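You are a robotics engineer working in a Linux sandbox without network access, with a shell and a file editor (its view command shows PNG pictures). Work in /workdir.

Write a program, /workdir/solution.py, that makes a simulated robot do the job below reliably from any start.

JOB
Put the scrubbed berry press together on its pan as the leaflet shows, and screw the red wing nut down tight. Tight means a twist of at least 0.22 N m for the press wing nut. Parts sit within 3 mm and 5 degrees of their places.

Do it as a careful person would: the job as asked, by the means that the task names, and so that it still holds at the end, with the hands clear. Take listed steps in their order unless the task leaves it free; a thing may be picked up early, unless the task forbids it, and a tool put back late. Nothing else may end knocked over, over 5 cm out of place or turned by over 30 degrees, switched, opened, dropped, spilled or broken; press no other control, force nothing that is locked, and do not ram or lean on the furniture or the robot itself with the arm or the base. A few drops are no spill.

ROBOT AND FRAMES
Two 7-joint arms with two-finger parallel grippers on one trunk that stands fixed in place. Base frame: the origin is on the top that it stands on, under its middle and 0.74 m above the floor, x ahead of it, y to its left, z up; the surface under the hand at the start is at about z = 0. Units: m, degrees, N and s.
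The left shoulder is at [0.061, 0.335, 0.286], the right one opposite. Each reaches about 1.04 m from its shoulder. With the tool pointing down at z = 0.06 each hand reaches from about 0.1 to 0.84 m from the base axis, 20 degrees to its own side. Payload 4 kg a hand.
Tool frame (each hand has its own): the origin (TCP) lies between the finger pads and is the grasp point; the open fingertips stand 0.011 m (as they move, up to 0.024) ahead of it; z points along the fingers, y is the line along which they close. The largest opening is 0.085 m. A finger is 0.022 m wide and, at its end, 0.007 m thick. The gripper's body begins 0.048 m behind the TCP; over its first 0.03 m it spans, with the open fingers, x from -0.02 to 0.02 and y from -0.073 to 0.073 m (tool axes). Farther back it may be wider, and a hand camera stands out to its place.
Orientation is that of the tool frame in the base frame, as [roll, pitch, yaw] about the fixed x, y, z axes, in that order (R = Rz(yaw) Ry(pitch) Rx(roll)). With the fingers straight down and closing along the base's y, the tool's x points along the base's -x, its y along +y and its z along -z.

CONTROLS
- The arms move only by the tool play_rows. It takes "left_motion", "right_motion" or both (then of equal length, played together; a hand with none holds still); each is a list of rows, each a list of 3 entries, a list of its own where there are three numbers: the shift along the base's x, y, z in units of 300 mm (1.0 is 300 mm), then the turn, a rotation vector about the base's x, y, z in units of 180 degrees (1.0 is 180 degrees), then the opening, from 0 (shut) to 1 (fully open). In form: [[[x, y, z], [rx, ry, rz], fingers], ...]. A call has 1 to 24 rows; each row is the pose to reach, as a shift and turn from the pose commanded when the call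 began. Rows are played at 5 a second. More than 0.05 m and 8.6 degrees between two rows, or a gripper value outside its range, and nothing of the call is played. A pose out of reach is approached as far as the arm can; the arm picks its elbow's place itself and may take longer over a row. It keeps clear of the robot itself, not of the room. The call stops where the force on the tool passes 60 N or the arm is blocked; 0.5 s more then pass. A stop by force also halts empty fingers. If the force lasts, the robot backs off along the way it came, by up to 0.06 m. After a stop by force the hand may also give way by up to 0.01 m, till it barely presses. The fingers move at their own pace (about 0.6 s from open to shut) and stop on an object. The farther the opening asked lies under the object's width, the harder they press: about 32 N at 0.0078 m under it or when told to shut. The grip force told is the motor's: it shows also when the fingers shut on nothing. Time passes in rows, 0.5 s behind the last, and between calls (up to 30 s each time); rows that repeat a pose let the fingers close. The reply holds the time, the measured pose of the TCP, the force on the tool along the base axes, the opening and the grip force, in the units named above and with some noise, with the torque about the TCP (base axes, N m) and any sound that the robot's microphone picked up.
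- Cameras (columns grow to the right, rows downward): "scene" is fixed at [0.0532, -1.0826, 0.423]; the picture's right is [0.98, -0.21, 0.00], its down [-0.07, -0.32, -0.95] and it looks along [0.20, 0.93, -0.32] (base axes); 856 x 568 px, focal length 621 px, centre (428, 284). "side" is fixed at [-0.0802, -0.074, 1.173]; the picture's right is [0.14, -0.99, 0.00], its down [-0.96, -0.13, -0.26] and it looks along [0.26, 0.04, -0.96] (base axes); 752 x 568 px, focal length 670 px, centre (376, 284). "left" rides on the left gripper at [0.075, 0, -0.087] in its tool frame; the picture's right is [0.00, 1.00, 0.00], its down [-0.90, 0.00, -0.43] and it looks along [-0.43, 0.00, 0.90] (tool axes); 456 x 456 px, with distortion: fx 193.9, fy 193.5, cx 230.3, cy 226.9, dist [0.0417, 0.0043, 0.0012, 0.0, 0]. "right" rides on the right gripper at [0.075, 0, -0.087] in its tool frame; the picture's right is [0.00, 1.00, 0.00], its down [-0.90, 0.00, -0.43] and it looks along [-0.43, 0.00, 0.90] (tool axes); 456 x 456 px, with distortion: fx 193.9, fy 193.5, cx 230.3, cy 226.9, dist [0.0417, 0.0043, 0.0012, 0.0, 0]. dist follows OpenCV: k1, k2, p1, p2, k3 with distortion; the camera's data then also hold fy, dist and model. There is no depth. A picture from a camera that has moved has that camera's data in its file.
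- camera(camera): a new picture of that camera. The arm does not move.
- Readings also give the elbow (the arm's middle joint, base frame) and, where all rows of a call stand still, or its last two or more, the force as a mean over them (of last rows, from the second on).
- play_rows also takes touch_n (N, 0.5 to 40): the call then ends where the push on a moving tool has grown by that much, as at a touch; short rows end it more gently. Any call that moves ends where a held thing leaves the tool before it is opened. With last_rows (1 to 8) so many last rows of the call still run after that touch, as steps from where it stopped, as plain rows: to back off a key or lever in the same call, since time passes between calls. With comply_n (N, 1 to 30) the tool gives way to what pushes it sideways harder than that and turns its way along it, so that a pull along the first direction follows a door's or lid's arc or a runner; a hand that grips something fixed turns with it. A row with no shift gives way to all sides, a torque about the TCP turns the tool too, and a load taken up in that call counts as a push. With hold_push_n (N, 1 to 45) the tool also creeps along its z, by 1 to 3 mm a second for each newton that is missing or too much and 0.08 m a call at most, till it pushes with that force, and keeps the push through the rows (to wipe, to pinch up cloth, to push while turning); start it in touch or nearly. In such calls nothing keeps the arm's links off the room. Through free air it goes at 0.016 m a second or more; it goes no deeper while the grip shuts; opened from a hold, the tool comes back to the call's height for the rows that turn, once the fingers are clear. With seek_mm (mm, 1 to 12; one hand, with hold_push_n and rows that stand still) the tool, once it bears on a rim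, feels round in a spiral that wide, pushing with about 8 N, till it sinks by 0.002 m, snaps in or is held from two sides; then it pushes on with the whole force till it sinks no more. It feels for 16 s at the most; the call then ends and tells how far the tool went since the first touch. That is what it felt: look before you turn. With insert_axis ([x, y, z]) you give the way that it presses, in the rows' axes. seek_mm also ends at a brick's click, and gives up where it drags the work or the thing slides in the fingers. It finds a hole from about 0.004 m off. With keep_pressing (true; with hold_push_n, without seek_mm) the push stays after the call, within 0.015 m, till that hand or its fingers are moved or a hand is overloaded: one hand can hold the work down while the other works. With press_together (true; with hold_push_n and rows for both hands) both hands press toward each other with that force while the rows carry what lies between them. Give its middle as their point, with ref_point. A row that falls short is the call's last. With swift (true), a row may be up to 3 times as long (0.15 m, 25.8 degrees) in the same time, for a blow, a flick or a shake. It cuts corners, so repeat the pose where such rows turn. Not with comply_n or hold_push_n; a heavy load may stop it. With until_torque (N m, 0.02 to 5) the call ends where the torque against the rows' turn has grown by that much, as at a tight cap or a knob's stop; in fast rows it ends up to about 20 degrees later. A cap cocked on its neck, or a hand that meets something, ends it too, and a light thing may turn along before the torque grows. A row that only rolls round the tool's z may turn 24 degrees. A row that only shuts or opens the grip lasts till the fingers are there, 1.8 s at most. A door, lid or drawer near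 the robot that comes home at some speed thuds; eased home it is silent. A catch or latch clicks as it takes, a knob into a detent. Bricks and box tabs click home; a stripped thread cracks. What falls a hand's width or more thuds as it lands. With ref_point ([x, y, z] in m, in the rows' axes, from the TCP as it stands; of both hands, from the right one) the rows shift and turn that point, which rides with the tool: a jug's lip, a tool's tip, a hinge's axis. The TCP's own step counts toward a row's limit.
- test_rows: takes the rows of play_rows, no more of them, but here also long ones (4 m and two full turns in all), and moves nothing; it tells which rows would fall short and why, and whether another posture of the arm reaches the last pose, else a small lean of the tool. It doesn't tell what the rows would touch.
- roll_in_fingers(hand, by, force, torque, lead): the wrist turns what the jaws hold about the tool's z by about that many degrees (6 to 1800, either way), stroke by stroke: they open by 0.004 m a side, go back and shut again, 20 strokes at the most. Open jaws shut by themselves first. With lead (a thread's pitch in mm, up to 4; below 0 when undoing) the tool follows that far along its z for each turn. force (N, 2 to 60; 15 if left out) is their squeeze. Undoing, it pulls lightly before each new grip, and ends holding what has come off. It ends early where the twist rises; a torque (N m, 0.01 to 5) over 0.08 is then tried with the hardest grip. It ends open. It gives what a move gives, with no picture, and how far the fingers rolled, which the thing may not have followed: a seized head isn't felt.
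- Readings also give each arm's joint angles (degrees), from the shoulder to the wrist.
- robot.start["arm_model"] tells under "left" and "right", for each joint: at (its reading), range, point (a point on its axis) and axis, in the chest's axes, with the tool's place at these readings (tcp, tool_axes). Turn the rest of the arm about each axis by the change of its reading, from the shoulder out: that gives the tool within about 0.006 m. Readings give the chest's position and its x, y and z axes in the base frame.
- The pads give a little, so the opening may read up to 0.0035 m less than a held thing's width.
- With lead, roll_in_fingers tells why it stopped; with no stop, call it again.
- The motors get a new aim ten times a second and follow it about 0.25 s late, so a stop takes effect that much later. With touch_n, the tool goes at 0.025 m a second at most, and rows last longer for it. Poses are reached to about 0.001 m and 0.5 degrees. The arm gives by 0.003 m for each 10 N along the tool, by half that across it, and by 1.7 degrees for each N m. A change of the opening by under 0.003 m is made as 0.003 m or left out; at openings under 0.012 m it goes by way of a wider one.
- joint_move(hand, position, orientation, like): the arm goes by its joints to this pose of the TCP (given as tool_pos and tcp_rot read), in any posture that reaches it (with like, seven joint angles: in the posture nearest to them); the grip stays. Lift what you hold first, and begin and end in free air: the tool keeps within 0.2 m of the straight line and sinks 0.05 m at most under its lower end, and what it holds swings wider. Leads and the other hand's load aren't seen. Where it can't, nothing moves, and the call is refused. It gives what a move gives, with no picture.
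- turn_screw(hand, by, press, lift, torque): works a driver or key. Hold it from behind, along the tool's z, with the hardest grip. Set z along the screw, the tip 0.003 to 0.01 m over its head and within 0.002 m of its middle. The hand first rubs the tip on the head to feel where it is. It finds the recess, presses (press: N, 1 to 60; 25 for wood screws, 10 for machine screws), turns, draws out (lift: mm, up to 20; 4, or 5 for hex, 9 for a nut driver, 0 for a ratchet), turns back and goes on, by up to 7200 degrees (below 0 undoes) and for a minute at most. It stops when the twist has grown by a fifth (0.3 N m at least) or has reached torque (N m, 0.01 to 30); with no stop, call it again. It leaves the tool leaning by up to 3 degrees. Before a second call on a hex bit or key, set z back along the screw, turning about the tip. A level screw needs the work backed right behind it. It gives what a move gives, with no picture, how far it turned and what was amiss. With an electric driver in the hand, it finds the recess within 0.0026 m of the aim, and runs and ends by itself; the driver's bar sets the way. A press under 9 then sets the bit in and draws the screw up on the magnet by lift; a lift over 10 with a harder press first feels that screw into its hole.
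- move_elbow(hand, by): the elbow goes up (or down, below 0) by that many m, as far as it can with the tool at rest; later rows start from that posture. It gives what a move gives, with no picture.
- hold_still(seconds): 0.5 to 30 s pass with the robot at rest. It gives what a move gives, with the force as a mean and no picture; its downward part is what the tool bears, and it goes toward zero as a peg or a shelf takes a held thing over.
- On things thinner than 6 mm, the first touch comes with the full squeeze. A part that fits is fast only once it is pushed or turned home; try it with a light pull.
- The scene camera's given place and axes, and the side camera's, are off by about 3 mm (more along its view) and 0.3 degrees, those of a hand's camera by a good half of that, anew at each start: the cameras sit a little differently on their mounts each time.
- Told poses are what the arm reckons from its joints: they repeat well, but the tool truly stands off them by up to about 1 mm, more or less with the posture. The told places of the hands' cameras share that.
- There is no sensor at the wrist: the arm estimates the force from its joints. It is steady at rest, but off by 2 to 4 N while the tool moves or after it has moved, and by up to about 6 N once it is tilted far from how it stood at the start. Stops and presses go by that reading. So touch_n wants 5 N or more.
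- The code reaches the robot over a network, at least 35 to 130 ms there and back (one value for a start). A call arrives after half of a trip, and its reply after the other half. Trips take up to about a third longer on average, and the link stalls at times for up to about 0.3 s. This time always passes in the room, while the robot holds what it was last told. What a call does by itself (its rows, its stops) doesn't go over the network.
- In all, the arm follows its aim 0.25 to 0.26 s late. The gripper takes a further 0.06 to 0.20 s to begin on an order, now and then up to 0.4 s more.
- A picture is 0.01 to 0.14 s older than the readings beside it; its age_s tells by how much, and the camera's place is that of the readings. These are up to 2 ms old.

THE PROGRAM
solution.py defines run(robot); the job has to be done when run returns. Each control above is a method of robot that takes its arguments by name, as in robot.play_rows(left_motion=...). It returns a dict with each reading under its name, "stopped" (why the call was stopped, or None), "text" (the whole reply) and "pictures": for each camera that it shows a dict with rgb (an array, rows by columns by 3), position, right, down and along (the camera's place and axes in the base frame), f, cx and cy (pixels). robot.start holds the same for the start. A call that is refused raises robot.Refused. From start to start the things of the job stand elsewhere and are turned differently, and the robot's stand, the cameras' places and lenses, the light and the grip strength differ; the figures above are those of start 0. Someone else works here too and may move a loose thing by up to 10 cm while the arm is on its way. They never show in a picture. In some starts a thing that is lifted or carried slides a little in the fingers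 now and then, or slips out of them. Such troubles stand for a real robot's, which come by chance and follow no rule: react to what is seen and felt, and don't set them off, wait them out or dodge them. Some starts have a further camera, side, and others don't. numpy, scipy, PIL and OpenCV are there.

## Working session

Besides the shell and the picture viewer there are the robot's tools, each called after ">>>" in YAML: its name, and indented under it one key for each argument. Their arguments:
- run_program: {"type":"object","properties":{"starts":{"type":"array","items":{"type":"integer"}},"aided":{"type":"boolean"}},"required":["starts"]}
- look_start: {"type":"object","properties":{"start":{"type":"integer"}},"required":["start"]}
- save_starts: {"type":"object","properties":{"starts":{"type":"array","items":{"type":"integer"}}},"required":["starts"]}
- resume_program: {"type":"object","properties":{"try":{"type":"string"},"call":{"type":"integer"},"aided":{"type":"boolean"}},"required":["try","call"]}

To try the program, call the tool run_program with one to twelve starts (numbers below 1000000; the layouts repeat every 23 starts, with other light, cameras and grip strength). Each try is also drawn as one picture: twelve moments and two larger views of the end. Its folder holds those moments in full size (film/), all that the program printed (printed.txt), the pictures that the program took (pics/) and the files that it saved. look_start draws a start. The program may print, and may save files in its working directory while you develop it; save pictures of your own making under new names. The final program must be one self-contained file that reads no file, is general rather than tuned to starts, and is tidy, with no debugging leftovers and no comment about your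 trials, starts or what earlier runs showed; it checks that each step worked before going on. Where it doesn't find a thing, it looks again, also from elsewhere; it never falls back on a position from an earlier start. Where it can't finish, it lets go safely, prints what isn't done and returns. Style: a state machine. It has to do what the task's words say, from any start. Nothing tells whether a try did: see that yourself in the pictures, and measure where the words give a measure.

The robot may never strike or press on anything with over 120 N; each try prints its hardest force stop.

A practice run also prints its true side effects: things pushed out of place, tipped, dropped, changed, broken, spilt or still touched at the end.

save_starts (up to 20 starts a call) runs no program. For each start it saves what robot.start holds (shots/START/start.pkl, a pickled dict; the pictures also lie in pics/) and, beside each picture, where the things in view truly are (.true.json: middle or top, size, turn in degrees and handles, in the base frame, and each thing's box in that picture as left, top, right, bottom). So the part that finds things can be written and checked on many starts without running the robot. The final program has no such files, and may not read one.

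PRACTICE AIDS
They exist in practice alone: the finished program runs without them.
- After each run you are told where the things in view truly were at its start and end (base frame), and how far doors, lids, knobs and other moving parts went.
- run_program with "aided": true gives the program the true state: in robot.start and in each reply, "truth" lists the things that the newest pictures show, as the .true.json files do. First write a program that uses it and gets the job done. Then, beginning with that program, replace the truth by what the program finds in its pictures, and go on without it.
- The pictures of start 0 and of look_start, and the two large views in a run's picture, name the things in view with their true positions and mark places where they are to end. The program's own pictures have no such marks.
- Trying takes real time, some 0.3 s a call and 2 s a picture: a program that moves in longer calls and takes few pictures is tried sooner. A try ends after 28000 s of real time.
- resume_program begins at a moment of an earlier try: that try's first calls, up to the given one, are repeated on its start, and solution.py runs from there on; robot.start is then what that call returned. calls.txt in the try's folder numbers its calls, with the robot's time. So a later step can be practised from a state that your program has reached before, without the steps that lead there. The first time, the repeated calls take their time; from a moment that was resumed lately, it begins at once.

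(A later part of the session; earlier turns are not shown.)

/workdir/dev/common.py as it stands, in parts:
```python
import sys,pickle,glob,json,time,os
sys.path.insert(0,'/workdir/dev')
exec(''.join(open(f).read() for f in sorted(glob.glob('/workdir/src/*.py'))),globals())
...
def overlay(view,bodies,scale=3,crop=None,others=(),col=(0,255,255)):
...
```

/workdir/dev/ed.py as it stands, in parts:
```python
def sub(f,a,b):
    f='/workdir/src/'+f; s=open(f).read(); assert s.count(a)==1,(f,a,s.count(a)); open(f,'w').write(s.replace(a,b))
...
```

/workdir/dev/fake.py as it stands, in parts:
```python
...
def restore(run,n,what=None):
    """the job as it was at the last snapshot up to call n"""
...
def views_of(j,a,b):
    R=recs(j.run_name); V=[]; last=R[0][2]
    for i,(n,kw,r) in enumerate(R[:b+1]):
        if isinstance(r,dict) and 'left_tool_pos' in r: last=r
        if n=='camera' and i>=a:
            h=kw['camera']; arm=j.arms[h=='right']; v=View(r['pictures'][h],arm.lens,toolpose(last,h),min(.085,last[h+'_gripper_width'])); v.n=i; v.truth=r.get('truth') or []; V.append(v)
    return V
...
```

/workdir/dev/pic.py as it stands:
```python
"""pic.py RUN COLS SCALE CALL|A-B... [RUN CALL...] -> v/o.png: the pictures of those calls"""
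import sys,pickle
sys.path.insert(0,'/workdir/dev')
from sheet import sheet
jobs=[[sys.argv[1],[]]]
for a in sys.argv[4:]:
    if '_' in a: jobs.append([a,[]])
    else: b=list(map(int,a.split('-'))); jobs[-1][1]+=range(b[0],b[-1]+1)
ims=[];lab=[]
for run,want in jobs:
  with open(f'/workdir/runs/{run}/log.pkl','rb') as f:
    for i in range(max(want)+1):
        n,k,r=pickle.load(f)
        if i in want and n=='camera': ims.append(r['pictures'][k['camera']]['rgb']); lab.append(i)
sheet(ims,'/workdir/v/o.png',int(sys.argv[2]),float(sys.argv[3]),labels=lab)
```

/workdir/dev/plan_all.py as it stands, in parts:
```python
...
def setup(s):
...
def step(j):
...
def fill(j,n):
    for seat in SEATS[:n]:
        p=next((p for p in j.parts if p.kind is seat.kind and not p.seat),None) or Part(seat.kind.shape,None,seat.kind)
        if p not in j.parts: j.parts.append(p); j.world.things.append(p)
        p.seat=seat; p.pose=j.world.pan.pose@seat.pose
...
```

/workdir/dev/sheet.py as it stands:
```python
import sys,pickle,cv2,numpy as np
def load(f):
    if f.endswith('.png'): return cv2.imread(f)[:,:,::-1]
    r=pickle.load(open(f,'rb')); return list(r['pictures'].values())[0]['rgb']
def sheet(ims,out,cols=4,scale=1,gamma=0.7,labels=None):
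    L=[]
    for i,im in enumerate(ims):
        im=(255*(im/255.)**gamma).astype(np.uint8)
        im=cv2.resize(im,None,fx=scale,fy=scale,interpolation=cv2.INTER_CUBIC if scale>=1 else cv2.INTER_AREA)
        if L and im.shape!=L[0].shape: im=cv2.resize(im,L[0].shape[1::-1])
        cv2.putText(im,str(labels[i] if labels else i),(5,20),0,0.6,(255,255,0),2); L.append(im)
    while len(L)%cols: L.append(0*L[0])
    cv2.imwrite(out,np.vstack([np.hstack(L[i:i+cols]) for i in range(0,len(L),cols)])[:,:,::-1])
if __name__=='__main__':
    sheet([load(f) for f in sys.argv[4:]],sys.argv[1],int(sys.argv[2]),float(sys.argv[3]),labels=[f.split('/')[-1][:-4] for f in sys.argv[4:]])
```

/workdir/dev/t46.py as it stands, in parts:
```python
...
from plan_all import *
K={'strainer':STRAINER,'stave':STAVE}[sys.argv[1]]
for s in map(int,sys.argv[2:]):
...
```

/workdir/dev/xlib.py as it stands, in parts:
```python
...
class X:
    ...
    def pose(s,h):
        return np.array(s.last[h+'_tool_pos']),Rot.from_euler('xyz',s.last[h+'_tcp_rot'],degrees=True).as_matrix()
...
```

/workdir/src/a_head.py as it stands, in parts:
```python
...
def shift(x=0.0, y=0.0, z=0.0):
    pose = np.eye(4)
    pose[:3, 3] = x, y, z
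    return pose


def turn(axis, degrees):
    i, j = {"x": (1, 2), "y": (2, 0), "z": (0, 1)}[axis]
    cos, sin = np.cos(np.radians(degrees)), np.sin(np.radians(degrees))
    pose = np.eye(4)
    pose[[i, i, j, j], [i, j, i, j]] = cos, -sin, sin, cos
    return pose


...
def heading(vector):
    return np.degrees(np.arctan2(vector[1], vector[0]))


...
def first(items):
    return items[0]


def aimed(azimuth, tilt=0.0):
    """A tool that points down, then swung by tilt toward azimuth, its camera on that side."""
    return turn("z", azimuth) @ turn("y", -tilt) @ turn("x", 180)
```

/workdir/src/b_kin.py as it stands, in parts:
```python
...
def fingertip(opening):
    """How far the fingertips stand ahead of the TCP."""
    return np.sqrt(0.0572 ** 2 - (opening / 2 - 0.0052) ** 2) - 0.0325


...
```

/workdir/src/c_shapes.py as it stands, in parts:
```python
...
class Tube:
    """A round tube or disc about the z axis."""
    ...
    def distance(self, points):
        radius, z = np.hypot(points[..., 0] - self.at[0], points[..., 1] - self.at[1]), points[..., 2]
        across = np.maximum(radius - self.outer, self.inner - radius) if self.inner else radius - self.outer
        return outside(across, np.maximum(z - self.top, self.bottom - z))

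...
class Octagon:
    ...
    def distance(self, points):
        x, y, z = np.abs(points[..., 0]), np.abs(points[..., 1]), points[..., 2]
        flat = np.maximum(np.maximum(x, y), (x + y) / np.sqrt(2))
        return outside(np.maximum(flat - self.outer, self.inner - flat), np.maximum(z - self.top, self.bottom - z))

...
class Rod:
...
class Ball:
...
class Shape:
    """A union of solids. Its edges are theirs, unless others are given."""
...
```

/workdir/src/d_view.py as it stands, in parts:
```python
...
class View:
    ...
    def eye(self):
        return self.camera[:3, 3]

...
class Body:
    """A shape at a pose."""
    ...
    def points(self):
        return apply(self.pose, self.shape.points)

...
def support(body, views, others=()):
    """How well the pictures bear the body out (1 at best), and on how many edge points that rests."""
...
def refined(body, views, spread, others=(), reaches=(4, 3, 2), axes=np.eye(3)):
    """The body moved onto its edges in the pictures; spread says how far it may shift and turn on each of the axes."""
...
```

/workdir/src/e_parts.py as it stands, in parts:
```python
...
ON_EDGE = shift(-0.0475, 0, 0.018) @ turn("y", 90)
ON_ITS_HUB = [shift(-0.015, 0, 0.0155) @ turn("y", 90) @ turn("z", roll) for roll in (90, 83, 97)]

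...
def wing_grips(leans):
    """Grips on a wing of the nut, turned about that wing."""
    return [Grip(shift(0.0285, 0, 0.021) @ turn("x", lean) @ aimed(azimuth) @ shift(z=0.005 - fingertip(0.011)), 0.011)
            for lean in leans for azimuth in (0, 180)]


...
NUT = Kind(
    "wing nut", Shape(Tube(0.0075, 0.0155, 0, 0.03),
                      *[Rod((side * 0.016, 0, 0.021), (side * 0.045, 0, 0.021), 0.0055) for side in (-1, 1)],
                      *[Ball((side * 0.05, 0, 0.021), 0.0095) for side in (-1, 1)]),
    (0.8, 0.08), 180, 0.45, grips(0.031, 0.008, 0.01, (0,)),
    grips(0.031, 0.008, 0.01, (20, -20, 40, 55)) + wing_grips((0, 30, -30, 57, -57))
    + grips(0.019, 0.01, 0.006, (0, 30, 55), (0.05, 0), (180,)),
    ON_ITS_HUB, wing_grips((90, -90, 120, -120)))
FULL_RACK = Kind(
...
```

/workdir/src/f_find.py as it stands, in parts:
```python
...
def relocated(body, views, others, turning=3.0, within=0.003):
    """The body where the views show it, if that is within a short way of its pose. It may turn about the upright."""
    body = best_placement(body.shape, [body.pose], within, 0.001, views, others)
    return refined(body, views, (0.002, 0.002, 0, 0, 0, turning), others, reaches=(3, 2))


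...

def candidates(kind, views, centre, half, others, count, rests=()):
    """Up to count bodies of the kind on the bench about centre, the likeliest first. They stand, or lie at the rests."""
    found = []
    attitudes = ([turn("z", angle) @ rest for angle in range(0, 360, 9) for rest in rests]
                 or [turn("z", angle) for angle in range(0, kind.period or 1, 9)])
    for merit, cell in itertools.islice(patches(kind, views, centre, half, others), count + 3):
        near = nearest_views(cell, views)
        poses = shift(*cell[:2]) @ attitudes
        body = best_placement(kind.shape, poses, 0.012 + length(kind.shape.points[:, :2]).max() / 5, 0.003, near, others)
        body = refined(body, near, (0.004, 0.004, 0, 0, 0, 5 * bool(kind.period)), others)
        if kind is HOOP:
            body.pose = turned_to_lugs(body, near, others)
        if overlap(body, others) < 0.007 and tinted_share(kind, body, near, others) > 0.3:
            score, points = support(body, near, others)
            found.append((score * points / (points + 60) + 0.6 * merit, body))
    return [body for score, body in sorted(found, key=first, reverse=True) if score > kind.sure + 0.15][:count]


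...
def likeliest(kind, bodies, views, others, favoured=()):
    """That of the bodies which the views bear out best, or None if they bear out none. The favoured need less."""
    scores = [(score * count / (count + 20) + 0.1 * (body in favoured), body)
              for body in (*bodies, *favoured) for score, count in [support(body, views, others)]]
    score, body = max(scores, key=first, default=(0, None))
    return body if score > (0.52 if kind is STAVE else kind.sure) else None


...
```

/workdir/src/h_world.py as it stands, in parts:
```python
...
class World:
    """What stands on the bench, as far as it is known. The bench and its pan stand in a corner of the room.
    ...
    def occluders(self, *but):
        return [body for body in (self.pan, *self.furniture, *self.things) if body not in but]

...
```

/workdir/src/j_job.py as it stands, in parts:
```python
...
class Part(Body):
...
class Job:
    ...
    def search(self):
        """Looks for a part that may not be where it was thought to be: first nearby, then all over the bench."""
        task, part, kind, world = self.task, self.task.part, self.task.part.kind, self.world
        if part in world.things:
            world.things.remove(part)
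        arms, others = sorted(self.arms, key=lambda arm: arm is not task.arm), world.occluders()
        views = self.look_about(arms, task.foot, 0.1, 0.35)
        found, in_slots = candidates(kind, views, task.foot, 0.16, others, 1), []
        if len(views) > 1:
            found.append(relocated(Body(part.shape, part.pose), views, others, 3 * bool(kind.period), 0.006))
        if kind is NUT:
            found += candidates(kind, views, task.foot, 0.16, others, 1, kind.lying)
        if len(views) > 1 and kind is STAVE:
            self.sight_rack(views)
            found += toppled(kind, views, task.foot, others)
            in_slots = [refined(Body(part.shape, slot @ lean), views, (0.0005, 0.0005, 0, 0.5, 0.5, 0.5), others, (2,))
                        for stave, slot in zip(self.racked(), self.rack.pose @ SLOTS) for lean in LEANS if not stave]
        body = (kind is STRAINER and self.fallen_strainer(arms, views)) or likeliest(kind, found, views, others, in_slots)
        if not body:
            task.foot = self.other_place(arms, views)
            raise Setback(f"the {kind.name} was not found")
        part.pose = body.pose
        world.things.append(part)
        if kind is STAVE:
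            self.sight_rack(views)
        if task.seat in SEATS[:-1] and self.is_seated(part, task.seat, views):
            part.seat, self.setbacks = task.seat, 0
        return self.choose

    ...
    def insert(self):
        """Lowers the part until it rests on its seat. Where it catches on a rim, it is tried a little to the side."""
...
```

```bash
cd /workdir; for r in 30 8 6 14; do grep -n "CHOOSE wing\|sight wing" runs/023_start$r/printed.txt | cut -c1-140; done; grep -A12 "CHOOSE wing" runs/023_start30/printed.txt | cut -c1-230 | head -30
```

```text
46:@37 CHOOSE wing nut ASIDE right grip 2 course 0.0 tilt 0 to tilt 0 cost 0.8 [557.2, -398.0] cpu 44
51:@41 sight wing nut True [0.69, 172.0] [-0.9, -0.7]
54:@43 sight wing nut True [0.67, 176.0] [0.1, -0.1]
57:@45 sight wing nut True [0.57, 175.0] [0.1, 0.1]
79:@61 sight wing nut True [0.7, 174.0] [-0.1, 0.0]
727:@538 CHOOSE wing nut 16 right grip 0 course 0.0 tilt 0 to tilt 0 cost 0.7 [579.9, -515.4] cpu 122
734:@544 sight wing nut True [0.62, 171.0] [0.1, 0.3]
737:@546 sight wing nut True [0.7, 170.0] [-0.0, 0.1]
740:@548 sight wing nut True [0.69, 172.0] [-0.1, -0.1]
47:@38 CHOOSE wing nut ASIDE right grip 8 course 0.0 tilt 0 to tilt 0 cost 1.0 [363.4, -169.7] cpu 43
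51:@41 sight wing nut True [0.7, 172.0] [-0.6, 0.1]
54:@43 sight wing nut True [0.69, 174.0] [0.1, 0.3]
57:@45 sight wing nut True [0.66, 170.0] [-0.0, -0.1]
83:@65 sight wing nut True [0.67, 156.0] [0.3, 2.3]
838:@620 CHOOSE wing nut 16 left grip 0 course 0.006 tilt 0 to tilt 0 cost 1.0 [260.3, -304.1] cpu 233
845:@626 sight wing nut True [0.75, 160.0] [1.5, 0.5]
848:@628 sight wing nut True [0.72, 170.0] [0.3, -0.0]
851:@630 sight wing nut True [0.68, 172.0] [0.1, -0.1]
47:@38 CHOOSE wing nut ASIDE right grip 2 course 0.0 tilt 0 to tilt 0 cost 0.7 [490.0, -231.3] cpu 43
52:@42 sight wing nut True [0.67, 172.0] [0.3, -0.4]
55:@44 sight wing nut False [0.06, 174.0] [0.0, 0.0]
710:@524 CHOOSE wing nut 16 right grip 0 course 0.0 tilt 0 to tilt 0 cost 0.6 [518.6, -318.0] cpu 120
717:@530 sight wing nut True [0.64, 171.0] [-0.1, -0.9]
720:@532 sight wing nut True [0.69, 167.0] [0.0, 0.1]
723:@534 sight wing nut True [0.69, 172.0] [0.0, 0.2]
79:@69 CHOOSE wing nut ASIDE right grip 15 course 0.0 tilt 0 to tilt 0 cost 0.9 [384.5, -123.8] cpu 41
84:@73 sight wing nut True [0.78, 161.0] [-0.1, 0.1]
87:@75 sight wing nut True [0.76, 166.0] [-0.1, -0.1]
90:@77 sight wing nut True [0.73, 169.0] [0.2, -0.0]
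112:@93 sight wing nut True [0.74, 165.0] [-5.4, -1.6]
756:@564 CHOOSE wing nut 16 right grip 0 course 0.0 tilt 0 to tilt 0 cost 0.7 [494.6, -387.1] cpu 119
763:@570 sight wing nut True [0.69, 170.0] [0.1, 0.6]
766:@572 sight wing nut True [0.71, 169.0] [0.1, 0.1]
769:@574 sight wing nut True [0.71, 172.0] [-0.0, -0.0]
@37 CHOOSE wing nut ASIDE right grip 2 course 0.0 tilt 0 to tilt 0 cost 0.8 [557.2, -398.0] cpu 44
   #38 102.6s(229) joint r 0 {'like': [10, 12, 25, 85, 1, 89, -82]} [0.4195, -0.4226, 0.358] [174.1, -5.5, -97.3] F [-4.4, -1.3, -3.1] T [0.03, -0.47, -0.07] w 0.0851 0.0 q [10, 12, 25, 85, 1, 89, -82]   
   #39 104.9s(231) joint r 0 {'like': [-17, 36, 1, 59, -17, 98, -53]} [0.5588, -0.4031, 0.3098] [-179.9, 20.0, -70.7] F [-1.5, 1.3, -0.1] T [-0.38, -0.16, -0.06] w 0.0851 0.1 q [-17, 36, 2, 59, -17, 98, -52]   
   #40 106.7s(232) play_ r 6  [0.5586, -0.4025, 0.1343] [179.9, 20.1, -70.7] F [-1.3, -0.3, 0.1] T [-0.01, 0.01, -0.13] w 0.0851 0.0 q [-17, 44, 2, 77, -18, 72, -45]   
   #41 camera {'camera': 'right'} 
@41 sight wing nut True [0.69, 172.0] [-0.9, -0.7]
   #42 110.0s(235) play_ r 13 {'touch_n': 7.0} [0.5576, -0.4034, 0.079] [179.9, 20.1, -70.3] F [-2.2, 1.1, 0.5] T [-0.17, -0.12, -0.09] w 0.0512 0.0 q [-17, 48, 2, 80, -19, 66, -42]   
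   #43 camera {'camera': 'right'} 
@43 sight wing nut True [0.67, 176.0] [0.1, -0.1]
   #44 113.0s(238) play_ r 11 {'touch_n': 7.0} [0.5583, -0.4034, 0.034] [179.9, 20.1, -70.8] F [-0.8, 1.9, -1.0] T [-0.33, 0.06, -0.05] w 0.0512 0.0 q [-17, 52, 2, 81, -20, 60, -40]   
   #45 camera {'camera': 'right'} 
@45 sight wing nut True [0.57, 175.0] [0.1, 0.1]
   #46 114.8s(240) play_ r 3  [0.5584, -0.4036, 0.0343] [180.0, 20.1, -70.8] F [-1.3, 1.3, -1.2] T [-0.25, -0.02, -0.09] w 0.0304 32.9 q [-17, 52, 2, 81, -20, 60, -40]   
--
@538 CHOOSE wing nut 16 right grip 0 course 0.0 tilt 0 to tilt 0 cost 0.7 [579.9, -515.4] cpu 122
   #539 951.2s(1256) joint l 0 {'like': [22, -3, -26, 75, 28, 67, -110]} [0.4675, 0.0685, 0.5952] [132.2, -13.7, 66.4] F [1.2, -0.2, -0.1] T [0.1, -0.22, -0.07] w 0.0739 0.0 q [20, -3, -28, 75, 28, 67, -110]   
   #540 953.6s(1258) joint l 0 {'like': [0, -30, 0, 55, 0, 55, -110]} [0.2874, 0.3284, 0.9886] [79.3, 19.9, 86.4] F [0.2, 0.7, -1.7] T [0.02, -0.68, -0.23] w 0.0739 0.2 q [-1, -30, 0, 55, -2, 55, -109]   
   #541 956.4s(1260) joint r 0 {'like': [-10, 2, 0, 56, 0, 71, -47]} [0.5743, -0.4188, 0.6695] [-138.8, -31.3, -68.8] F [-3.2, 1.3, 0.4] T [-0.2, -0.16, -0.22] w 0.04 0.1 q [-9, 2, 1, 57, -1, 71, -47]   
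   #542 959.1s(1262) joint r 0 {'like': [-20, 34, 0, 58, 0, 88, -85]} [0.5801, -0.5153, 0.3099] [179.9, -0.1, -105.4] F [-1.8, -0.9, 1.2] T [0.03, -0.15, -0.05] w 0.04 0.0 q [-19, 34, 1, 58, 0, 88, -85]   
   #543 960.9s(1263) play_ r 6  [0.5797, -0.5149, 0.1348] [179.9, -0.1, -105.3] F [-1.6, -1.0, -0.2] T [-0.05, -0.17, -0.13] w 0.0851 0.1 q [-20, 42, 0, 78, 0, 60, -86]   
   #544 camera {'camera': 'right'} 
@544 sight wing nut True [0.62, 171.0] [0.1, 0.3]
   #545 964.3s(1267) play_ r 13 {'touch_n': 7.0} [0.5801, -0.5149, 0.077] [179.9, -0.1, -105.3] F [-2.5, 1.4, 2.7] T [-0.35, -0.28, -0.04] w 0.0512 0.0 q [-19, 46, 1, 81, 0, 53, -85]   
   #546 camera {'camera': 'right'} 
@546 sight wing nut True [0.7, 170.0] [-0.0, 0.1]
   #547 967.4s(1269) play_ r 11 {'touch_n': 7.0} [0.5799, -0.5145, 0.0317] [179.9, -0.1, -105.3] F [-2.3, 1.7, -0.2] T [-0.37, -0.34, -0.01] w 0.0512 0.1 q [-19, 50, 1, 83, -1, 47, -85]   
   #548 camera {'camera': 'right'} 
```

View /workdir/v/o.png

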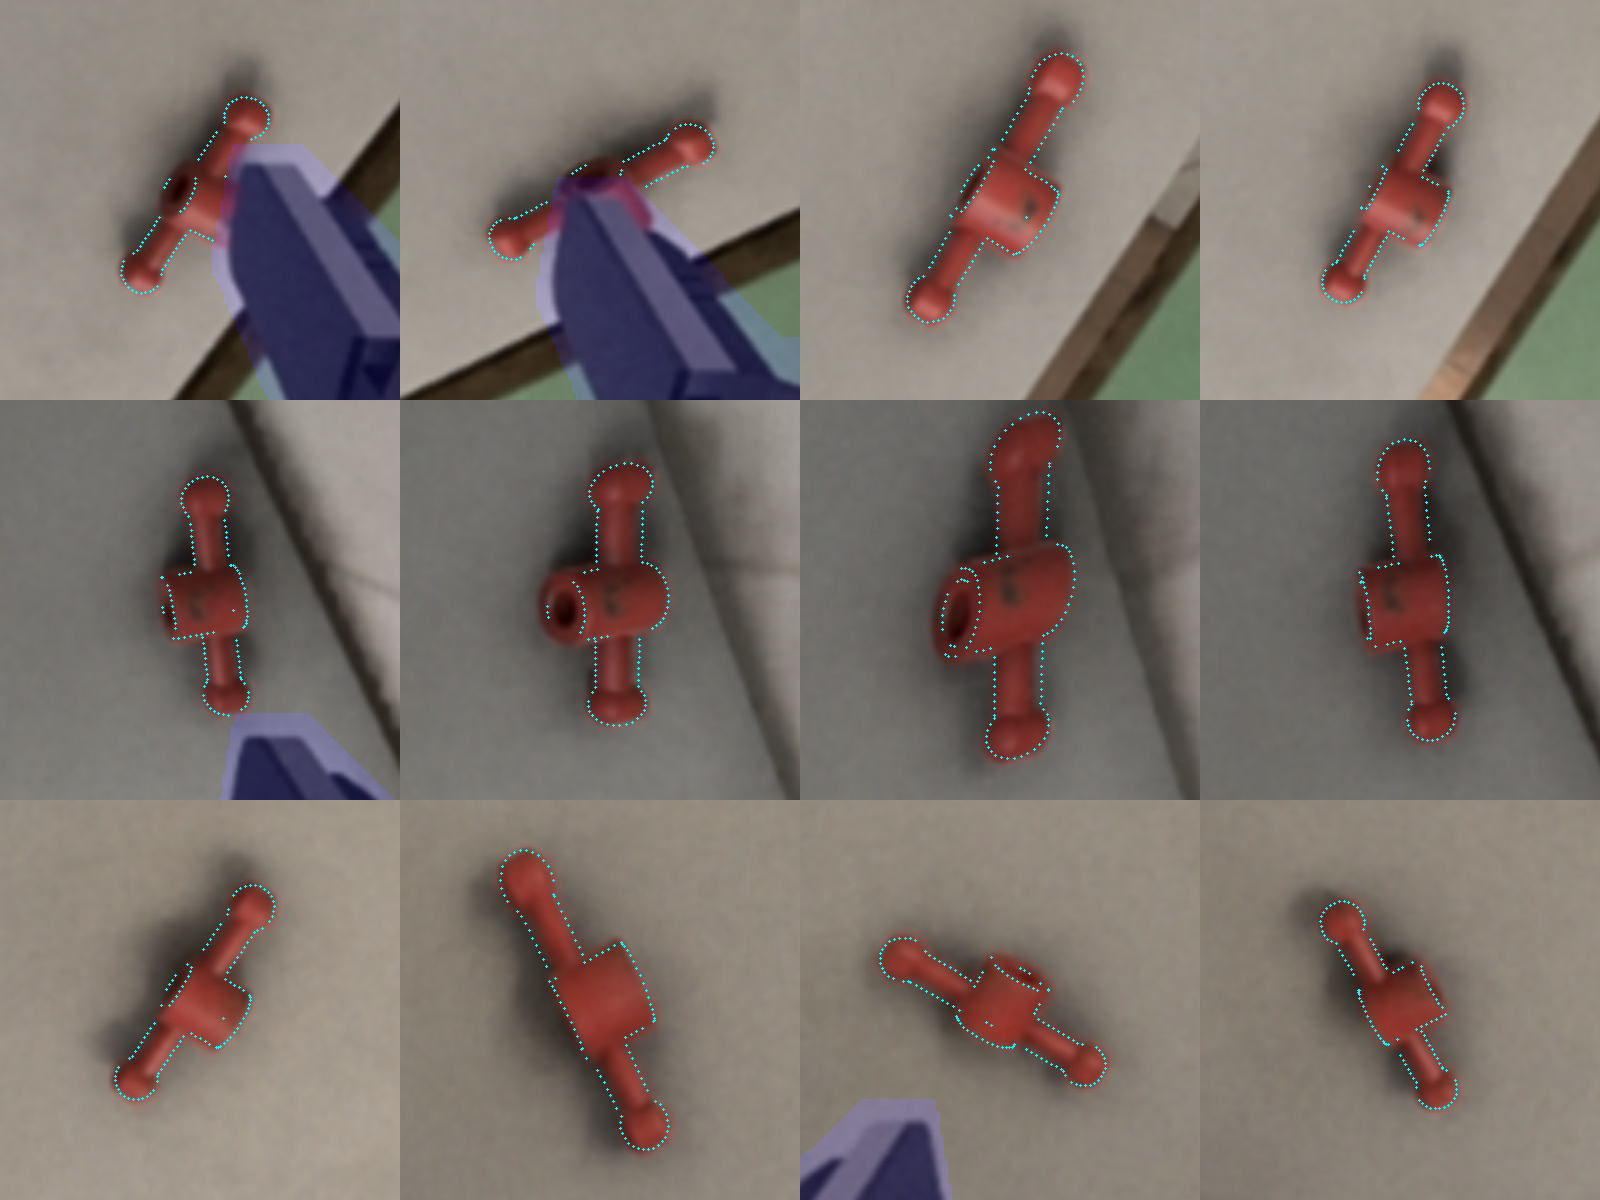

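```bash
cd /workdir; grep "   #46 " runs/023_start8/printed.txt | cut -c1-200; grep -E "   #(78|79) " runs/023_start14/printed.txt | cut -c1-200; cd dev; cat > t51.py <<'E'
from fake import *
from PIL import Image
C=[]
for run,n,a,b in (('023_start30',538,544,548),('023_start8',38,41,45),('023_start14',69,73,77),('023_start14',564,570,574),('023_start6',524,530,534)):
    j=restore(run,n,'approach'); V=views_of(j,a,b); C.append([V,relocated(Body(NUT.shape,j.task.part.pose),V,()).pose])
def nut(hub=.0155,h=.03,rz=.021,rr=.0055,bx=.05,br=.0095,hole=.0075):
    return Shape(Tube(hole,hub,0,h),*[Rod((s*(hub+.0005),0,rz),(s*(bx-.005),0,rz),rr) for s in(-1,1)],*[Ball((s*bx,0,rz),br) for s in(-1,1)])
P=dict(hub=.0155,h=.03,rz=.021,rr=.006,bx=.046,br=.0095,hole=.0075)
print('old',np.mean([support(Body(NUT.shape,c[1]),c[0])[0] for c in C]))
for it in range(2):
    for c in C: c[1]=refined(Body(nut(**P),c[1]),c[0],(.002,.002,0,0,0,4)).pose
    for k in P:
        ds=np.arange(-3,4)*.0005
        sc=[np.mean([support(Body(nut(**{**P,k:P[k]+d}),c[1]),c[0])[0] for c in C]) for d in ds]
        P[k]=round(float(P[k]+ds[np.argmax(sc)]),4)
        if it: print(k,P[k],np.round(sc,3))
    print(P,max(sc))
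ims=[overlay(v,[Body(nut(**P),c[1])],2,250) for c in C[:3] for v in c[0]]
o=np.vstack([np.hstack(ims[i:i+3]) for i in range(0,9,3)]); Image.fromarray(o).save('/workdir/v/o.png')
E
python3 t51.py
```

```text
   #46 119.1s(238) play_ r 2  [0.39, -0.1561, 0.0365] [150.0, -0.1, -135.2] F [-0.2, -1.7, -0.7] T [0.38, -0.08, -0.19] w 0.0308 0.1 q [10, 45, 2, 107, -32, 52, -117]   
   #78 187.3s(255) play_ r 3  [0.3652, -0.1698, 0.0343] [180.0, 0.2, 67.1] F [-1.5, -0.6, 1.1] T [-0.03, -0.1, 0.1] w 0.0175 31.2 q [-5, 44, -46, 124, 57, 37, -16]   
   #79 188.9s(257) play_ r 5  [0.3655, -0.1703, 0.0745] [-179.9, 0.2, 67.1] F [-1.6, 1.4, -1.9] T [-0.24, 0.02, 0.06] w 0.0175 30.7 q [-9, 40, -53, 122, 49, 43, -9]   
old 0.7117730847951732
{'hub': 0.0155, 'h': 0.029, 'rz': 0.0225, 'rr': 0.006, 'bx': 0.0455, 'br': 0.0095, 'hole': 0.0075} 0.8416776139862316
hub 0.0155 [0.78  0.815 0.836 0.843 0.834 0.816 0.782]
h 0.029 [0.827 0.838 0.843 0.843 0.839 0.834 0.826]
rz 0.0225 [0.827 0.834 0.84  0.843 0.842 0.84  0.835]
rr 0.006 [0.809 0.829 0.836 0.843 0.842 0.835 0.81 ]
bx 0.0455 [0.816 0.829 0.838 0.843 0.841 0.836 0.825]
br 0.0095 [0.791 0.822 0.839 0.843 0.838 0.822 0.788]
hole 0.007 [0.817 0.833 0.843 0.843 0.838 0.831 0.822]
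{'hub': 0.0155, 'h': 0.029, 'rz': 0.0225, 'rr': 0.006, 'bx': 0.0455, 'br': 0.0095, 'hole': 0.007} 0.8427627412267806
```

View /workdir/v/o.png

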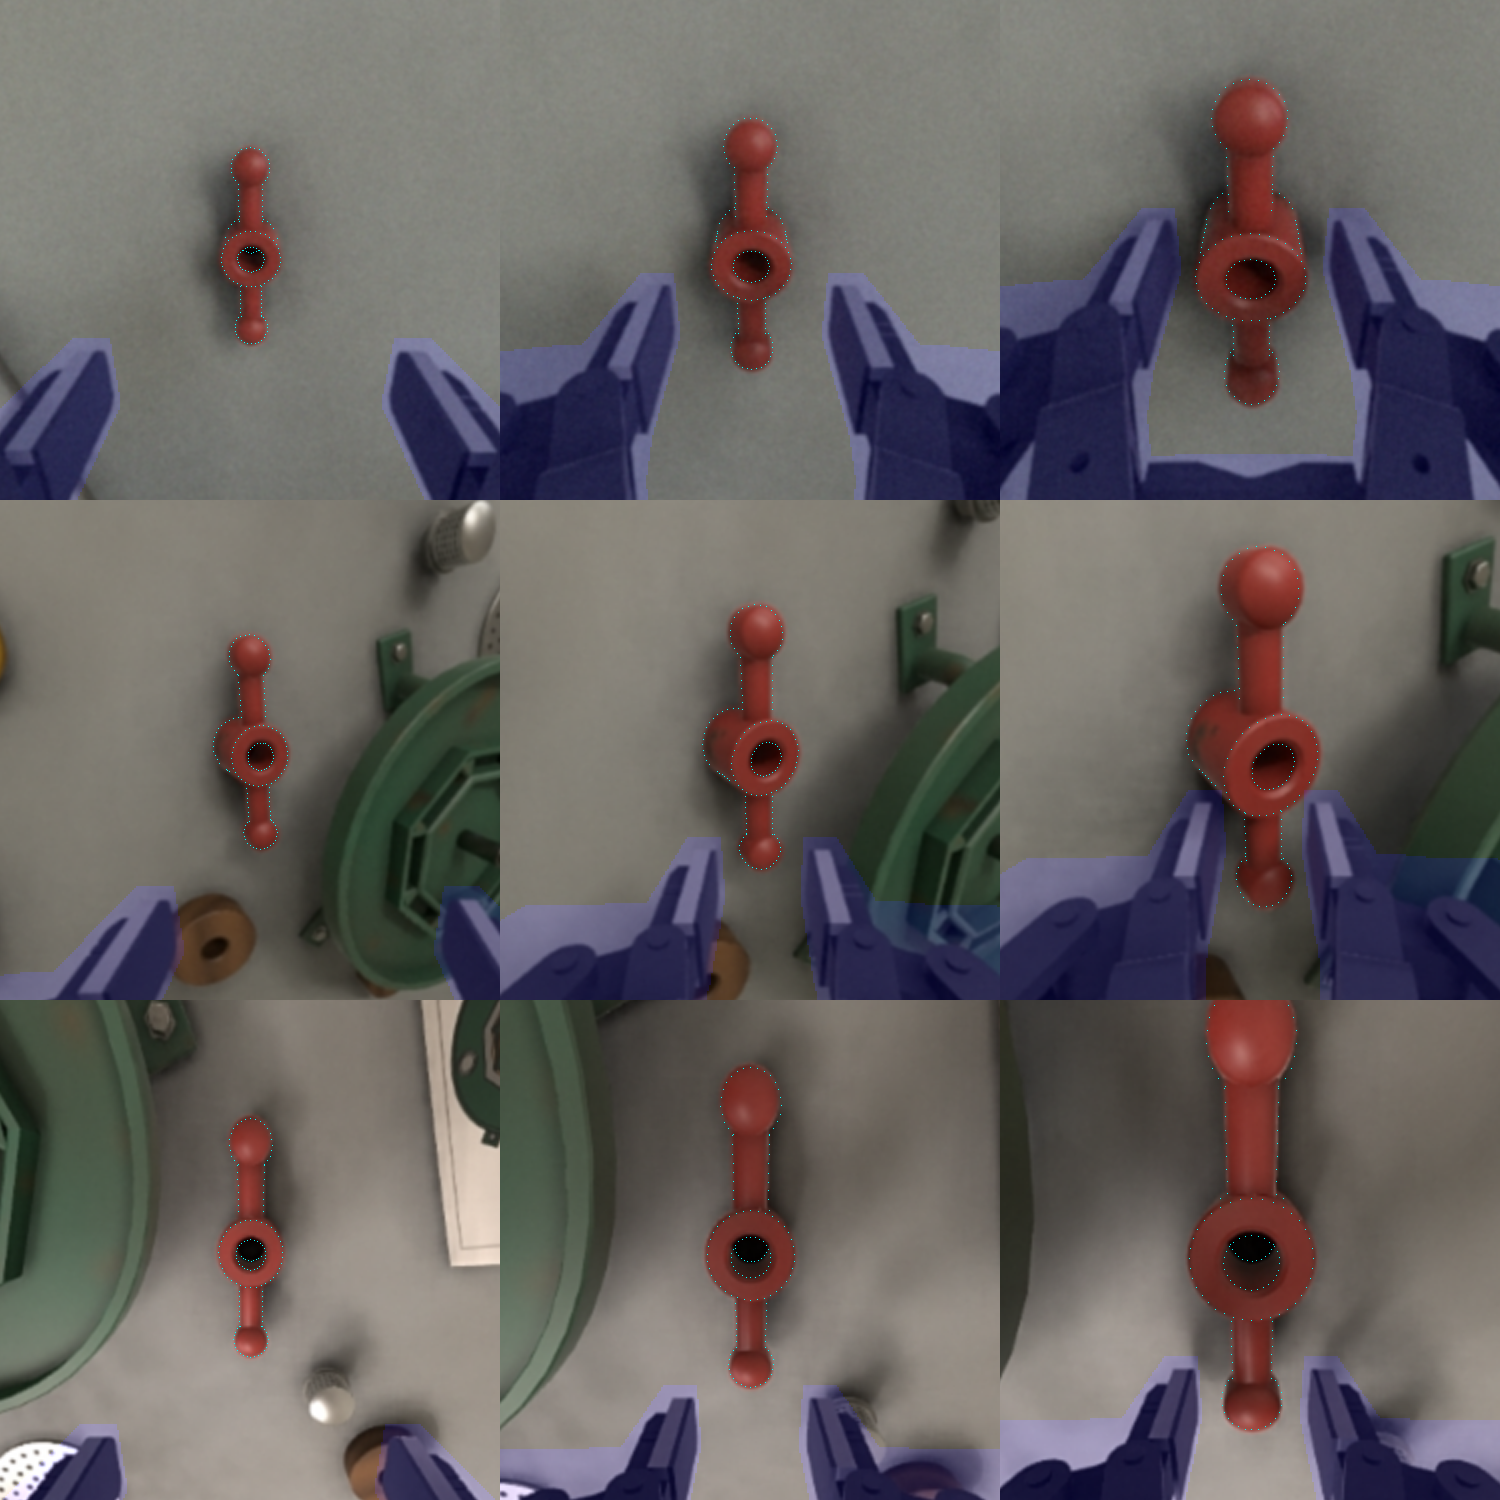

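```bash
cd /workdir; sed -n 57,84p runs/023_start8/printed.txt | cut -c1-170; for r in 35 19 0 2; do grep -A14 "CHOOSE wing nut ASIDE" runs/023_start$r/printed.txt | grep "CHOOSE\| r 3 \| l 3 " | cut -c1-150; done; python3 dev/pic.py 023_start8 3 1 55-65
```

```text
@45 sight wing nut True [0.66, 170.0] [-0.0, -0.1]
   #46 119.1s(238) play_ r 2  [0.39, -0.1561, 0.0365] [150.0, -0.1, -135.2] F [-0.2, -1.7, -0.7] T [0.38, -0.08, -0.19] w 0.0308 0.1 q [10, 45, 2, 107, -32, 52, -117]   
   #47 120.5s(239) play_ r 3  [0.3897, -0.1561, 0.0366] [150.0, -0.1, -135.7] F [-1.1, -1.8, 0.0] T [0.33, -0.04, -0.14] w 0.012 28.9 q [10, 45, 2, 108, -33, 52, -117]   
   #48 122.0s(242) play_ r 5  [0.4064, -0.173, 0.0762] [150.1, 0.0, -135.7] F [0.8, -1.2, -3.4] T [0.31, 0.08, -0.09] w 0.0115 29.4 q [8, 41, 3, 104, -29, 58, -120]   
   #49 123.9s(244) play_ r 6  [0.4063, -0.1732, 0.3107] [150.0, 0.0, -135.7] F [0.9, -1.5, -2.5] T [0.33, 0.03, -0.06] w 0.0115 29.1 q [10, 22, 6, 86, -25, 92, -136]   
   #50 126.7s(247) joint r 0 {'like': [8, 11, 1, 102, -4, 97, -97]} [0.269, -0.2778, 0.3101] [149.8, -0.1, -90.1] F [-0.3, -1.0, -2.1] T [0.33, -0.19, -0.18] w 0.0115 28.
   #51 128.7s(250) play_ r 7  [0.2685, -0.2772, 0.0764] [150.0, 0.0, -90.1] F [-1.7, -0.1, -2.3] T [0.14, -0.36, -0.07] w 0.0115 28.7 q [9, 35, 1, 121, -6, 54, -93]   
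   #52 camera {'camera': 'right'} 
@52 inhand 0.0
      pan [0.0, 0.0, 0.0]
   #53 130.3s(252) play_ r 5  [0.2694, -0.2786, 0.0553] [149.9, 0.0, -90.1] F [-1.3, -0.7, -1.8] T [0.25, -0.4, -0.13] w 0.0115 28.3 q [8, 38, 1, 122, -6, 50, -93]   
   #54 131.6s(254) play_ r 4  [0.2696, -0.2777, 0.0546] [149.9, 0.0, -90.1] F [-0.2, -1.5, -3.0] T [0.22, -0.12, -0.11] w 0.0115 28.8 q [9, 38, 1, 122, -6, 50, -93]   
   #55 133.0s(255) play_ r 4  [0.2688, -0.2785, 0.054] [150.4, 0.1, -89.6] F [0.1, -0.4, -2.5] T [0.17, -0.04, -0.1] w 0.0115 28.5 q [9, 38, 1, 122, -6, 50, -92]   
   #56 camera {'camera': 'right'} 
@56 inhand 0.0
      pan [0.0, 0.0, 0.0]
   #57 134.4s(258) play_ r 4  [0.269, -0.2776, 0.0451] [149.9, -0.2, -90.1] F [-0.1, -0.5, -2.2] T [0.25, -0.2, -0.09] w 0.0115 28.3 q [9, 39, 1, 122, -6, 49, -93]   
   #58 135.8s(259) play_ r 4  [0.269, -0.2787, 0.0445] [149.9, -0.2, -90.1] F [-0.5, -0.1, -2.3] T [0.15, -0.24, -0.06] w 0.0115 28.8 q [9, 40, 1, 122, -6, 49, -93]   
   #59 137.1s(261) play_ r 4  [0.2693, -0.2774, 0.0452] [150.0, 0.4, -90.1] F [-0.1, -0.9, -2.9] T [0.13, -0.18, -0.19] w 0.0115 28.3 q [8, 39, 1, 122, -6, 49, -92]   
   #60 139.6s(263) play_ r 10 {'touch_n': 7.0} [0.2691, -0.2773, 0.0373] [150.0, 0.4, -90.1] F [0.9, -1.7, -2.3] T [0.37, 0.06, -0.25] w 0.0115 28.8 q [9, 41, 1, 122, -7,
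   #61 140.9s(265) play_ r 5 {'touch_n': 7.0} [0.2691, -0.2771, 0.0373] [150.0, 0.4, -90.1] F [0.0, -1.4, -3.4] T [0.31, -0.03, -0.25] w 0.0115 28.8 q [9, 41, 1, 122, -7,
@61 release wing nut off [0.0, 0.9, 0.6]
   #62 142.4s(266) play_ r 3  [0.2691, -0.278, 0.0366] [149.9, 0.4, -90.1] F [-0.8, 0.0, -0.6] T [0.08, -0.1, -0.12] w 0.0191 0.0 q [8, 41, 1, 122, -7, 47, -92]   
   #63 144.0s(268) play_ r 5  [0.2695, -0.2776, 0.0774] [150.1, 0.4, -90.1] F [-0.3, 0.1, 0.7] T [0.07, -0.29, -0.09] w 0.0191 0.1 q [9, 34, 2, 121, -6, 54, -92]   
   #64 144.9s(269) play_ r 2  [0.2695, -0.2777, 0.1069] [150.1, 0.4, -90.1] F [-0.7, -0.4, 0.7] T [0.09, -0.29, -0.08] w 0.0412 0.1 q [9, 30, 2, 120, -6, 59, -93]   
   #65 camera {'camera': 'right'} 
@65 sight wing nut True [0.67, 156.0] [0.3, 2.3]
   #66 146.8s(271) play_ r 6  [0.2693, -0.2783, 0.3097] [150.3, -0.1, -89.7] F [-0.2, 0.0, 0.2] T [-0.03, -0.27, -0.19] w 0.0412 0.0 q [11, 10, 3, 102, -4, 97, -97]   
@37 CHOOSE wing nut ASIDE right grip 3 course 0.0 tilt 0 to tilt 0 cost 1.1 [507.6, -335.6] cpu 41
   #46 128.1s(226) play_ r 3  [0.5013, -0.3411, 0.0331] [-179.9, -40.0, 40.4] F [1.6, 0.0, -0.4] T [0.3, -0.08, 0.07] w 0.0304 25.3 q [8, 56, 49, 132,
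@37 CHOOSE wing nut ASIDE left grip 4 course 0.0 tilt 0 to tilt 0 cost 0.9 [369.7, 11.9] cpu 40
   #48 129.1s(240) play_ l 3  [0.3604, 0.0045, 0.0308] [179.9, -55.0, 37.3] F [-1.3, 1.9, -2.4] T [-0.11, -0.25, -0.2] w 0.0304 37.4 q [79, 60, 1, 97,
@37 CHOOSE wing nut ASIDE right grip 6 course 0.0 tilt 0 to tilt 0 cost 0.7 [498.3, -397.9] cpu 40
   #45 116.6s(232) play_ r 3  [0.4704, -0.3945, 0.0387] [179.9, 0.1, -7.3] F [-1.2, -1.6, 2.5] T [0.14, -0.15, 0.06] w 0.012 31.7 q [-9, 38, 0, 112, 0
@39 CHOOSE wing nut ASIDE right grip 0 course 0.0 tilt 0 to tilt 0 cost 0.6 [464.8, -120.9] cpu 43
   #47 128.1s(250) play_ r 3  [0.4648, -0.1217, 0.0317] [179.9, 0.2, -52.8] F [-1.8, 0.9, 0.6] T [0.01, -0.33, 0.1] w 0.0304 37.7 q [28, 42, 1, 104, -
```

View /workdir/v/o.png

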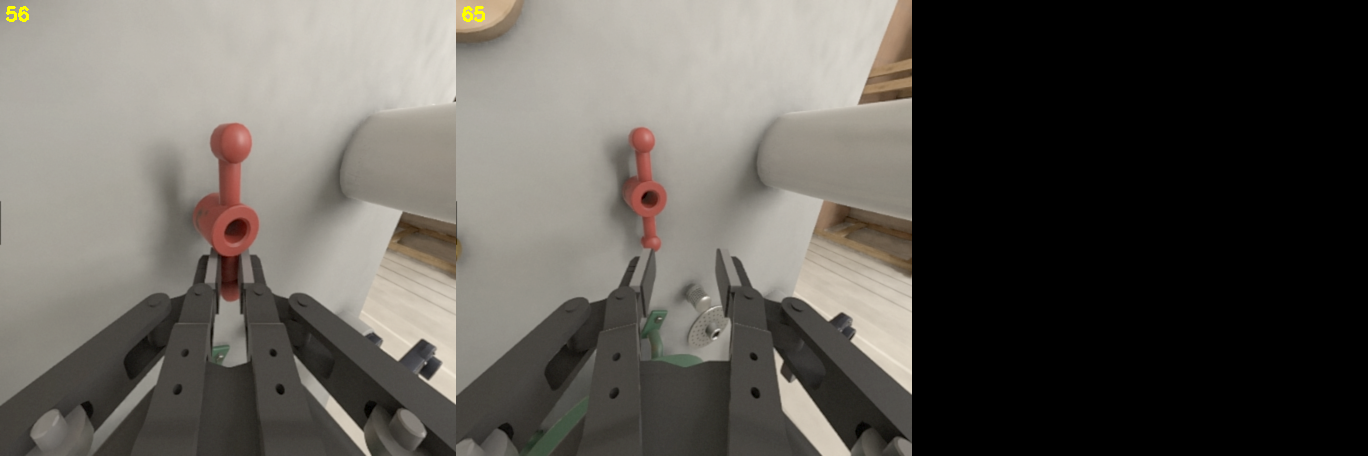

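```bash
cd /workdir/dev; cat > /tmp/e1.py <<'E'
import sys; sys.path.insert(0,'/workdir/dev')
from ed import *
sub('e_parts.py','''ON_ITS_HUB = [shift(-0.015, 0, 0.0155) @ turn("y", 90) @ turn("z", roll) for roll in (90, 83, 97)]''','''ON_ITS_HUB = shift(-0.015, 0, 0.0155) @ turn("y", 90) @ turn("z", 90)''')
sub('e_parts.py','''shift(0.0285, 0, 0.021) @ turn("x", lean) @ aimed(azimuth) @ shift(z=0.005 - fingertip(0.011)), 0.011)''','''shift(0.028, 0, 0.022) @ turn("x", lean) @ aimed(azimuth) @ shift(z=0.005 - fingertip(0.012)), 0.012)''')
sub('e_parts.py','''Rod((side * 0.016, 0, 0.021), (side * 0.045, 0, 0.021), 0.0055)''','''Rod((side * 0.016, 0, 0.022), (side * 0.04, 0, 0.022), 0.006)''')
sub('e_parts.py','''Ball((side * 0.05, 0, 0.021), 0.0095)''','''Ball((side * 0.0455, 0, 0.022), 0.0095)''')
sub('e_parts.py','''(0, 30, 55), (0.05, 0), (180,)),
    ON_ITS_HUB,''','''(0, 30, 55), (0.046, 0), (180,)),
    (ON_ITS_HUB,),''')
sub('f_find.py','''def candidates(kind, views, centre, half, others, count, rests=()):
    """Up to count bodies of the kind on the bench about centre, the likeliest first. They stand, or lie at the rests."""
    found = []
    attitudes = ([turn("z", angle) @ rest for angle in range(0, 360, 9) for rest in rests]
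                 or [turn("z", angle) for angle in range(0, kind.period or 1, 9)])
''','''def candidates(kind, views, centre, half, others, count, lying=False):
    """Up to count bodies of the kind that stand, or lie, on the bench about centre; the likeliest first."""
    rest, period, found = kind.lying[0] if lying else np.eye(4), 360 if lying else kind.period, []
''')
sub('f_find.py','''        poses = shift(*cell[:2]) @ attitudes
''','''        poses = [shift(*cell[:2]) @ turn("z", angle) @ rest for angle in range(0, period or 1, 9)]
''')
sub('j_job.py','others, 1, kind.lying)','others, 1, lying=True)')
E
python3 /tmp/e1.py; cat > t48.py <<'E'
from plan_all import *
for run,a,b in (('023_start19',597,603),('023_start35',559,565),('023_start0',584,590)):
    j=restore(run,a,'search'); V=views_of(j,a,b); p=j.task.part; others=j.world.occluders(p); t0=time.time()
    L=candidates(NUT,V,j.task.foot,.16,others,1,True); S=candidates(NUT,V,j.task.foot,.16,others,1)
    print(run,len(L),len(S),round(time.time()-t0,1),[support(b,V,others) for b in L+S])
    b=likeliest(NUT,L+S,V,others); p.pose=b.pose; j.world.things+=[p]*(p not in j.world.things); line=f'{p.middle} {p.leaning} '
    for k in range(4):
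        if p.seat: break
        line+=step(j)
    print(line)
E
python3 t48.py; sed -i "s/K={'strainer':STRAINER,'stave':STAVE}/K={'strainer':STRAINER,'stave':STAVE,'nut':NUT}/" t46.py; cat > t52.py <<'E'
"""Monte-Carlo: lying nut plans"""
from plan_all import *
for s in map(int,sys.argv[1:]):
    rng=np.random.default_rng(s)
    for rep in range(4):
        j=setup(s); fill(j,16); p=Part(NUT.shape,None,NUT); c=j.world.pan.pose[:3,3]
        while True:
            p.pose=shift(rng.uniform(.15,c[0]+.46),c[1]+rng.uniform(-.55,.6))@turn('z',rng.uniform(0,360))@NUT.lying[0]
            if min(o.distance(p.points).min() for o in j.world.occluders(p))>0.003 and (p.points[:,:2]<c[:2]+World.CORNER).all(): break
        j.parts.append(p); j.world.things.append(p)
        line=f'{s} {(p.middle-c)[:2].round(2)} {round(heading(p.pose[:2,2]))} '
        for k in range(5):
            if p.seat: break
            line+=step(j)
        print(line,flush=True)
E
(python3 t52.py 0 2 4 6 8 > /tmp/a.txt & python3 t52.py 1 3 5 7 9 > /tmp/b.txt; wait); cat /tmp/a.txt /tmp/b.txt
```

```text
023_start19 1 0 3.6 [(np.float64(0.7231975647547296), 461)]
[ 0.5298 -0.3862  0.0155] False win/90:0.8r11[ASIDE] win:0.6r0 
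023_start35 1 0 3.5 [(np.float64(0.745990867051341), 606)]
[ 0.714  -0.22    0.0155] False win/90:1.4r23[LAY] win/90:1.7r12f[ASIDE] win:1.1r0 
023_start0 1 0 3.8 [(np.float64(0.7073073826693209), 526)]
[ 0.5548 -0.4953  0.0155] False win/90:1.1r18[LAY] win/90:2.0r11s[ASIDE] win:0.8r0 
0 [-0.15  0.38] -31 win/90:1.1r12[ASIDE] win:0.7l0 
0 [0.21 0.29] -164 win/90:1.1r11[ASIDE] win:1.1r0s 
0 [0.42 0.39] 1 [no grip on the wing nut] 
0 [ 0.37 -0.51] -97 win/90:1.6r19f[LAY] win/90:0.9r12[ASIDE] win:0.8r0 
2 [-0.   -0.21] -67 win/90:1.1r13[ASIDE] win:0.7r0 
2 [-0.05 -0.49] 99 win/90:1.2l13[ASIDE] win:0.7l0 
2 [0.23 0.56] -114 win/90:1.2l13[ASIDE] win:0.7l0 
2 [ 0.08 -0.33] 125 win/90:1.1r11[ASIDE] win:0.6r0 
4 [-0.12  0.15] 136 [no grip on the wing nut] 
4 [ 0.34 -0.35] -46 win/90:1.3r19[LAY] win/90:1.0r13[ASIDE] win:0.6r0 
4 [0.17 0.49] 172 win/90:1.2l14[ASIDE] win:0.7l0 
4 [0.1  0.36] -6 win/90:2.1l12f[ASIDE] win:1.0l0 
6 [ 0.17 -0.15] 133 win/90:1.3r25[LAY] win/90:1.0r14[ASIDE] win:0.6r0 
6 [ 0.26 -0.17] -115 win/90:1.1r13[ASIDE] win:0.7r0 
6 [-0.09 -0.49] -54 win/90:1.2r13[ASIDE] win:0.8r0 
6 [-0.16  0.57] -62 [no grip on the wing nut] 
8 [0.33 0.45] 141 win/90:1.2l20[LAY] win/90:1.0l12[ASIDE] win:1.0l0s 
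8 [ 0.11 -0.12] 39 win/90:1.5r19f[LAY] win/90:1.5r12f[ASIDE] win:1.2r0 
8 [ 0.13 -0.27] 93 win/90:1.1l12[ASIDE] win:1.0l0s 
8 [-0.05 -0.33] -67 win/90:1.2r13[ASIDE] win:0.9r0 
1 [0.15 0.54] 52 win/90:1.5l22[LAY] win/90:1.0l11[ASIDE] win:1.4l0 
1 [ 0.43 -0.19] 152 [no grip on the wing nut] 
1 [0.04 0.36] 109 win/90:1.3l23[LAY] win/90:1.0l11[ASIDE] win:1.4l0 
1 [ 0.12 -0.4 ] 145 win/90:1.3r21[LAY] win/90:1.4r13[ASIDE] win:0.8r0 
3 [-0.11 -0.28] -72 win/90:1.6r13[ASIDE] win:0.9r0 
3 [ 0.2  -0.44] 156 win/90:1.7r11[ASIDE] win:1.2r0 
3 [ 0.13 -0.37] -96 win/90:1.0r13[ASIDE] win:0.8r0 
3 [0.1  0.12] -94 win/90:1.2r21[LAY] win/90:1.3r11[ASIDE] win:0.7r0 
5 [0.34 0.38] -174 win/90:1.2l11[ASIDE] win:0.9l0 
5 [ 0.01 -0.49] 138 win/90:1.6l12[ASIDE] win:1.3l0s 
5 [ 0.09 -0.5 ] 18 win/90:1.4r13[ASIDE] win:0.7r0 
5 [0.11 0.57] -37 win/90:1.4l12f[ASIDE] win:1.7l0 
7 [0.23 0.48] -81 win/90:1.0l11[ASIDE] win:0.9l0 
7 [-0.02 -0.21] -46 win/90:1.1r13[ASIDE] win:1.4r0 
7 [-0.16  0.39] -73 win/90:1.3r14[ASIDE] win:1.0r0s 
7 [ 0.13 -0.2 ] 100 win/90:1.0r12[ASIDE] win:0.8r0 
9 [ 0.38 -0.22] -143 win/90:1.1r13[ASIDE] win:0.7r0 
9 [0.37 0.51] 10 win/90:1.4l23[LAY] win/90:1.2r12[ASIDE] win:0.9r0 
9 [-0.16  0.41] -6 win/90:1.5r12f[ASIDE] win:0.7l0 
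9 [ 0.33 -0.19] -106 win/90:1.0r12[ASIDE] win:0.8r0 
```

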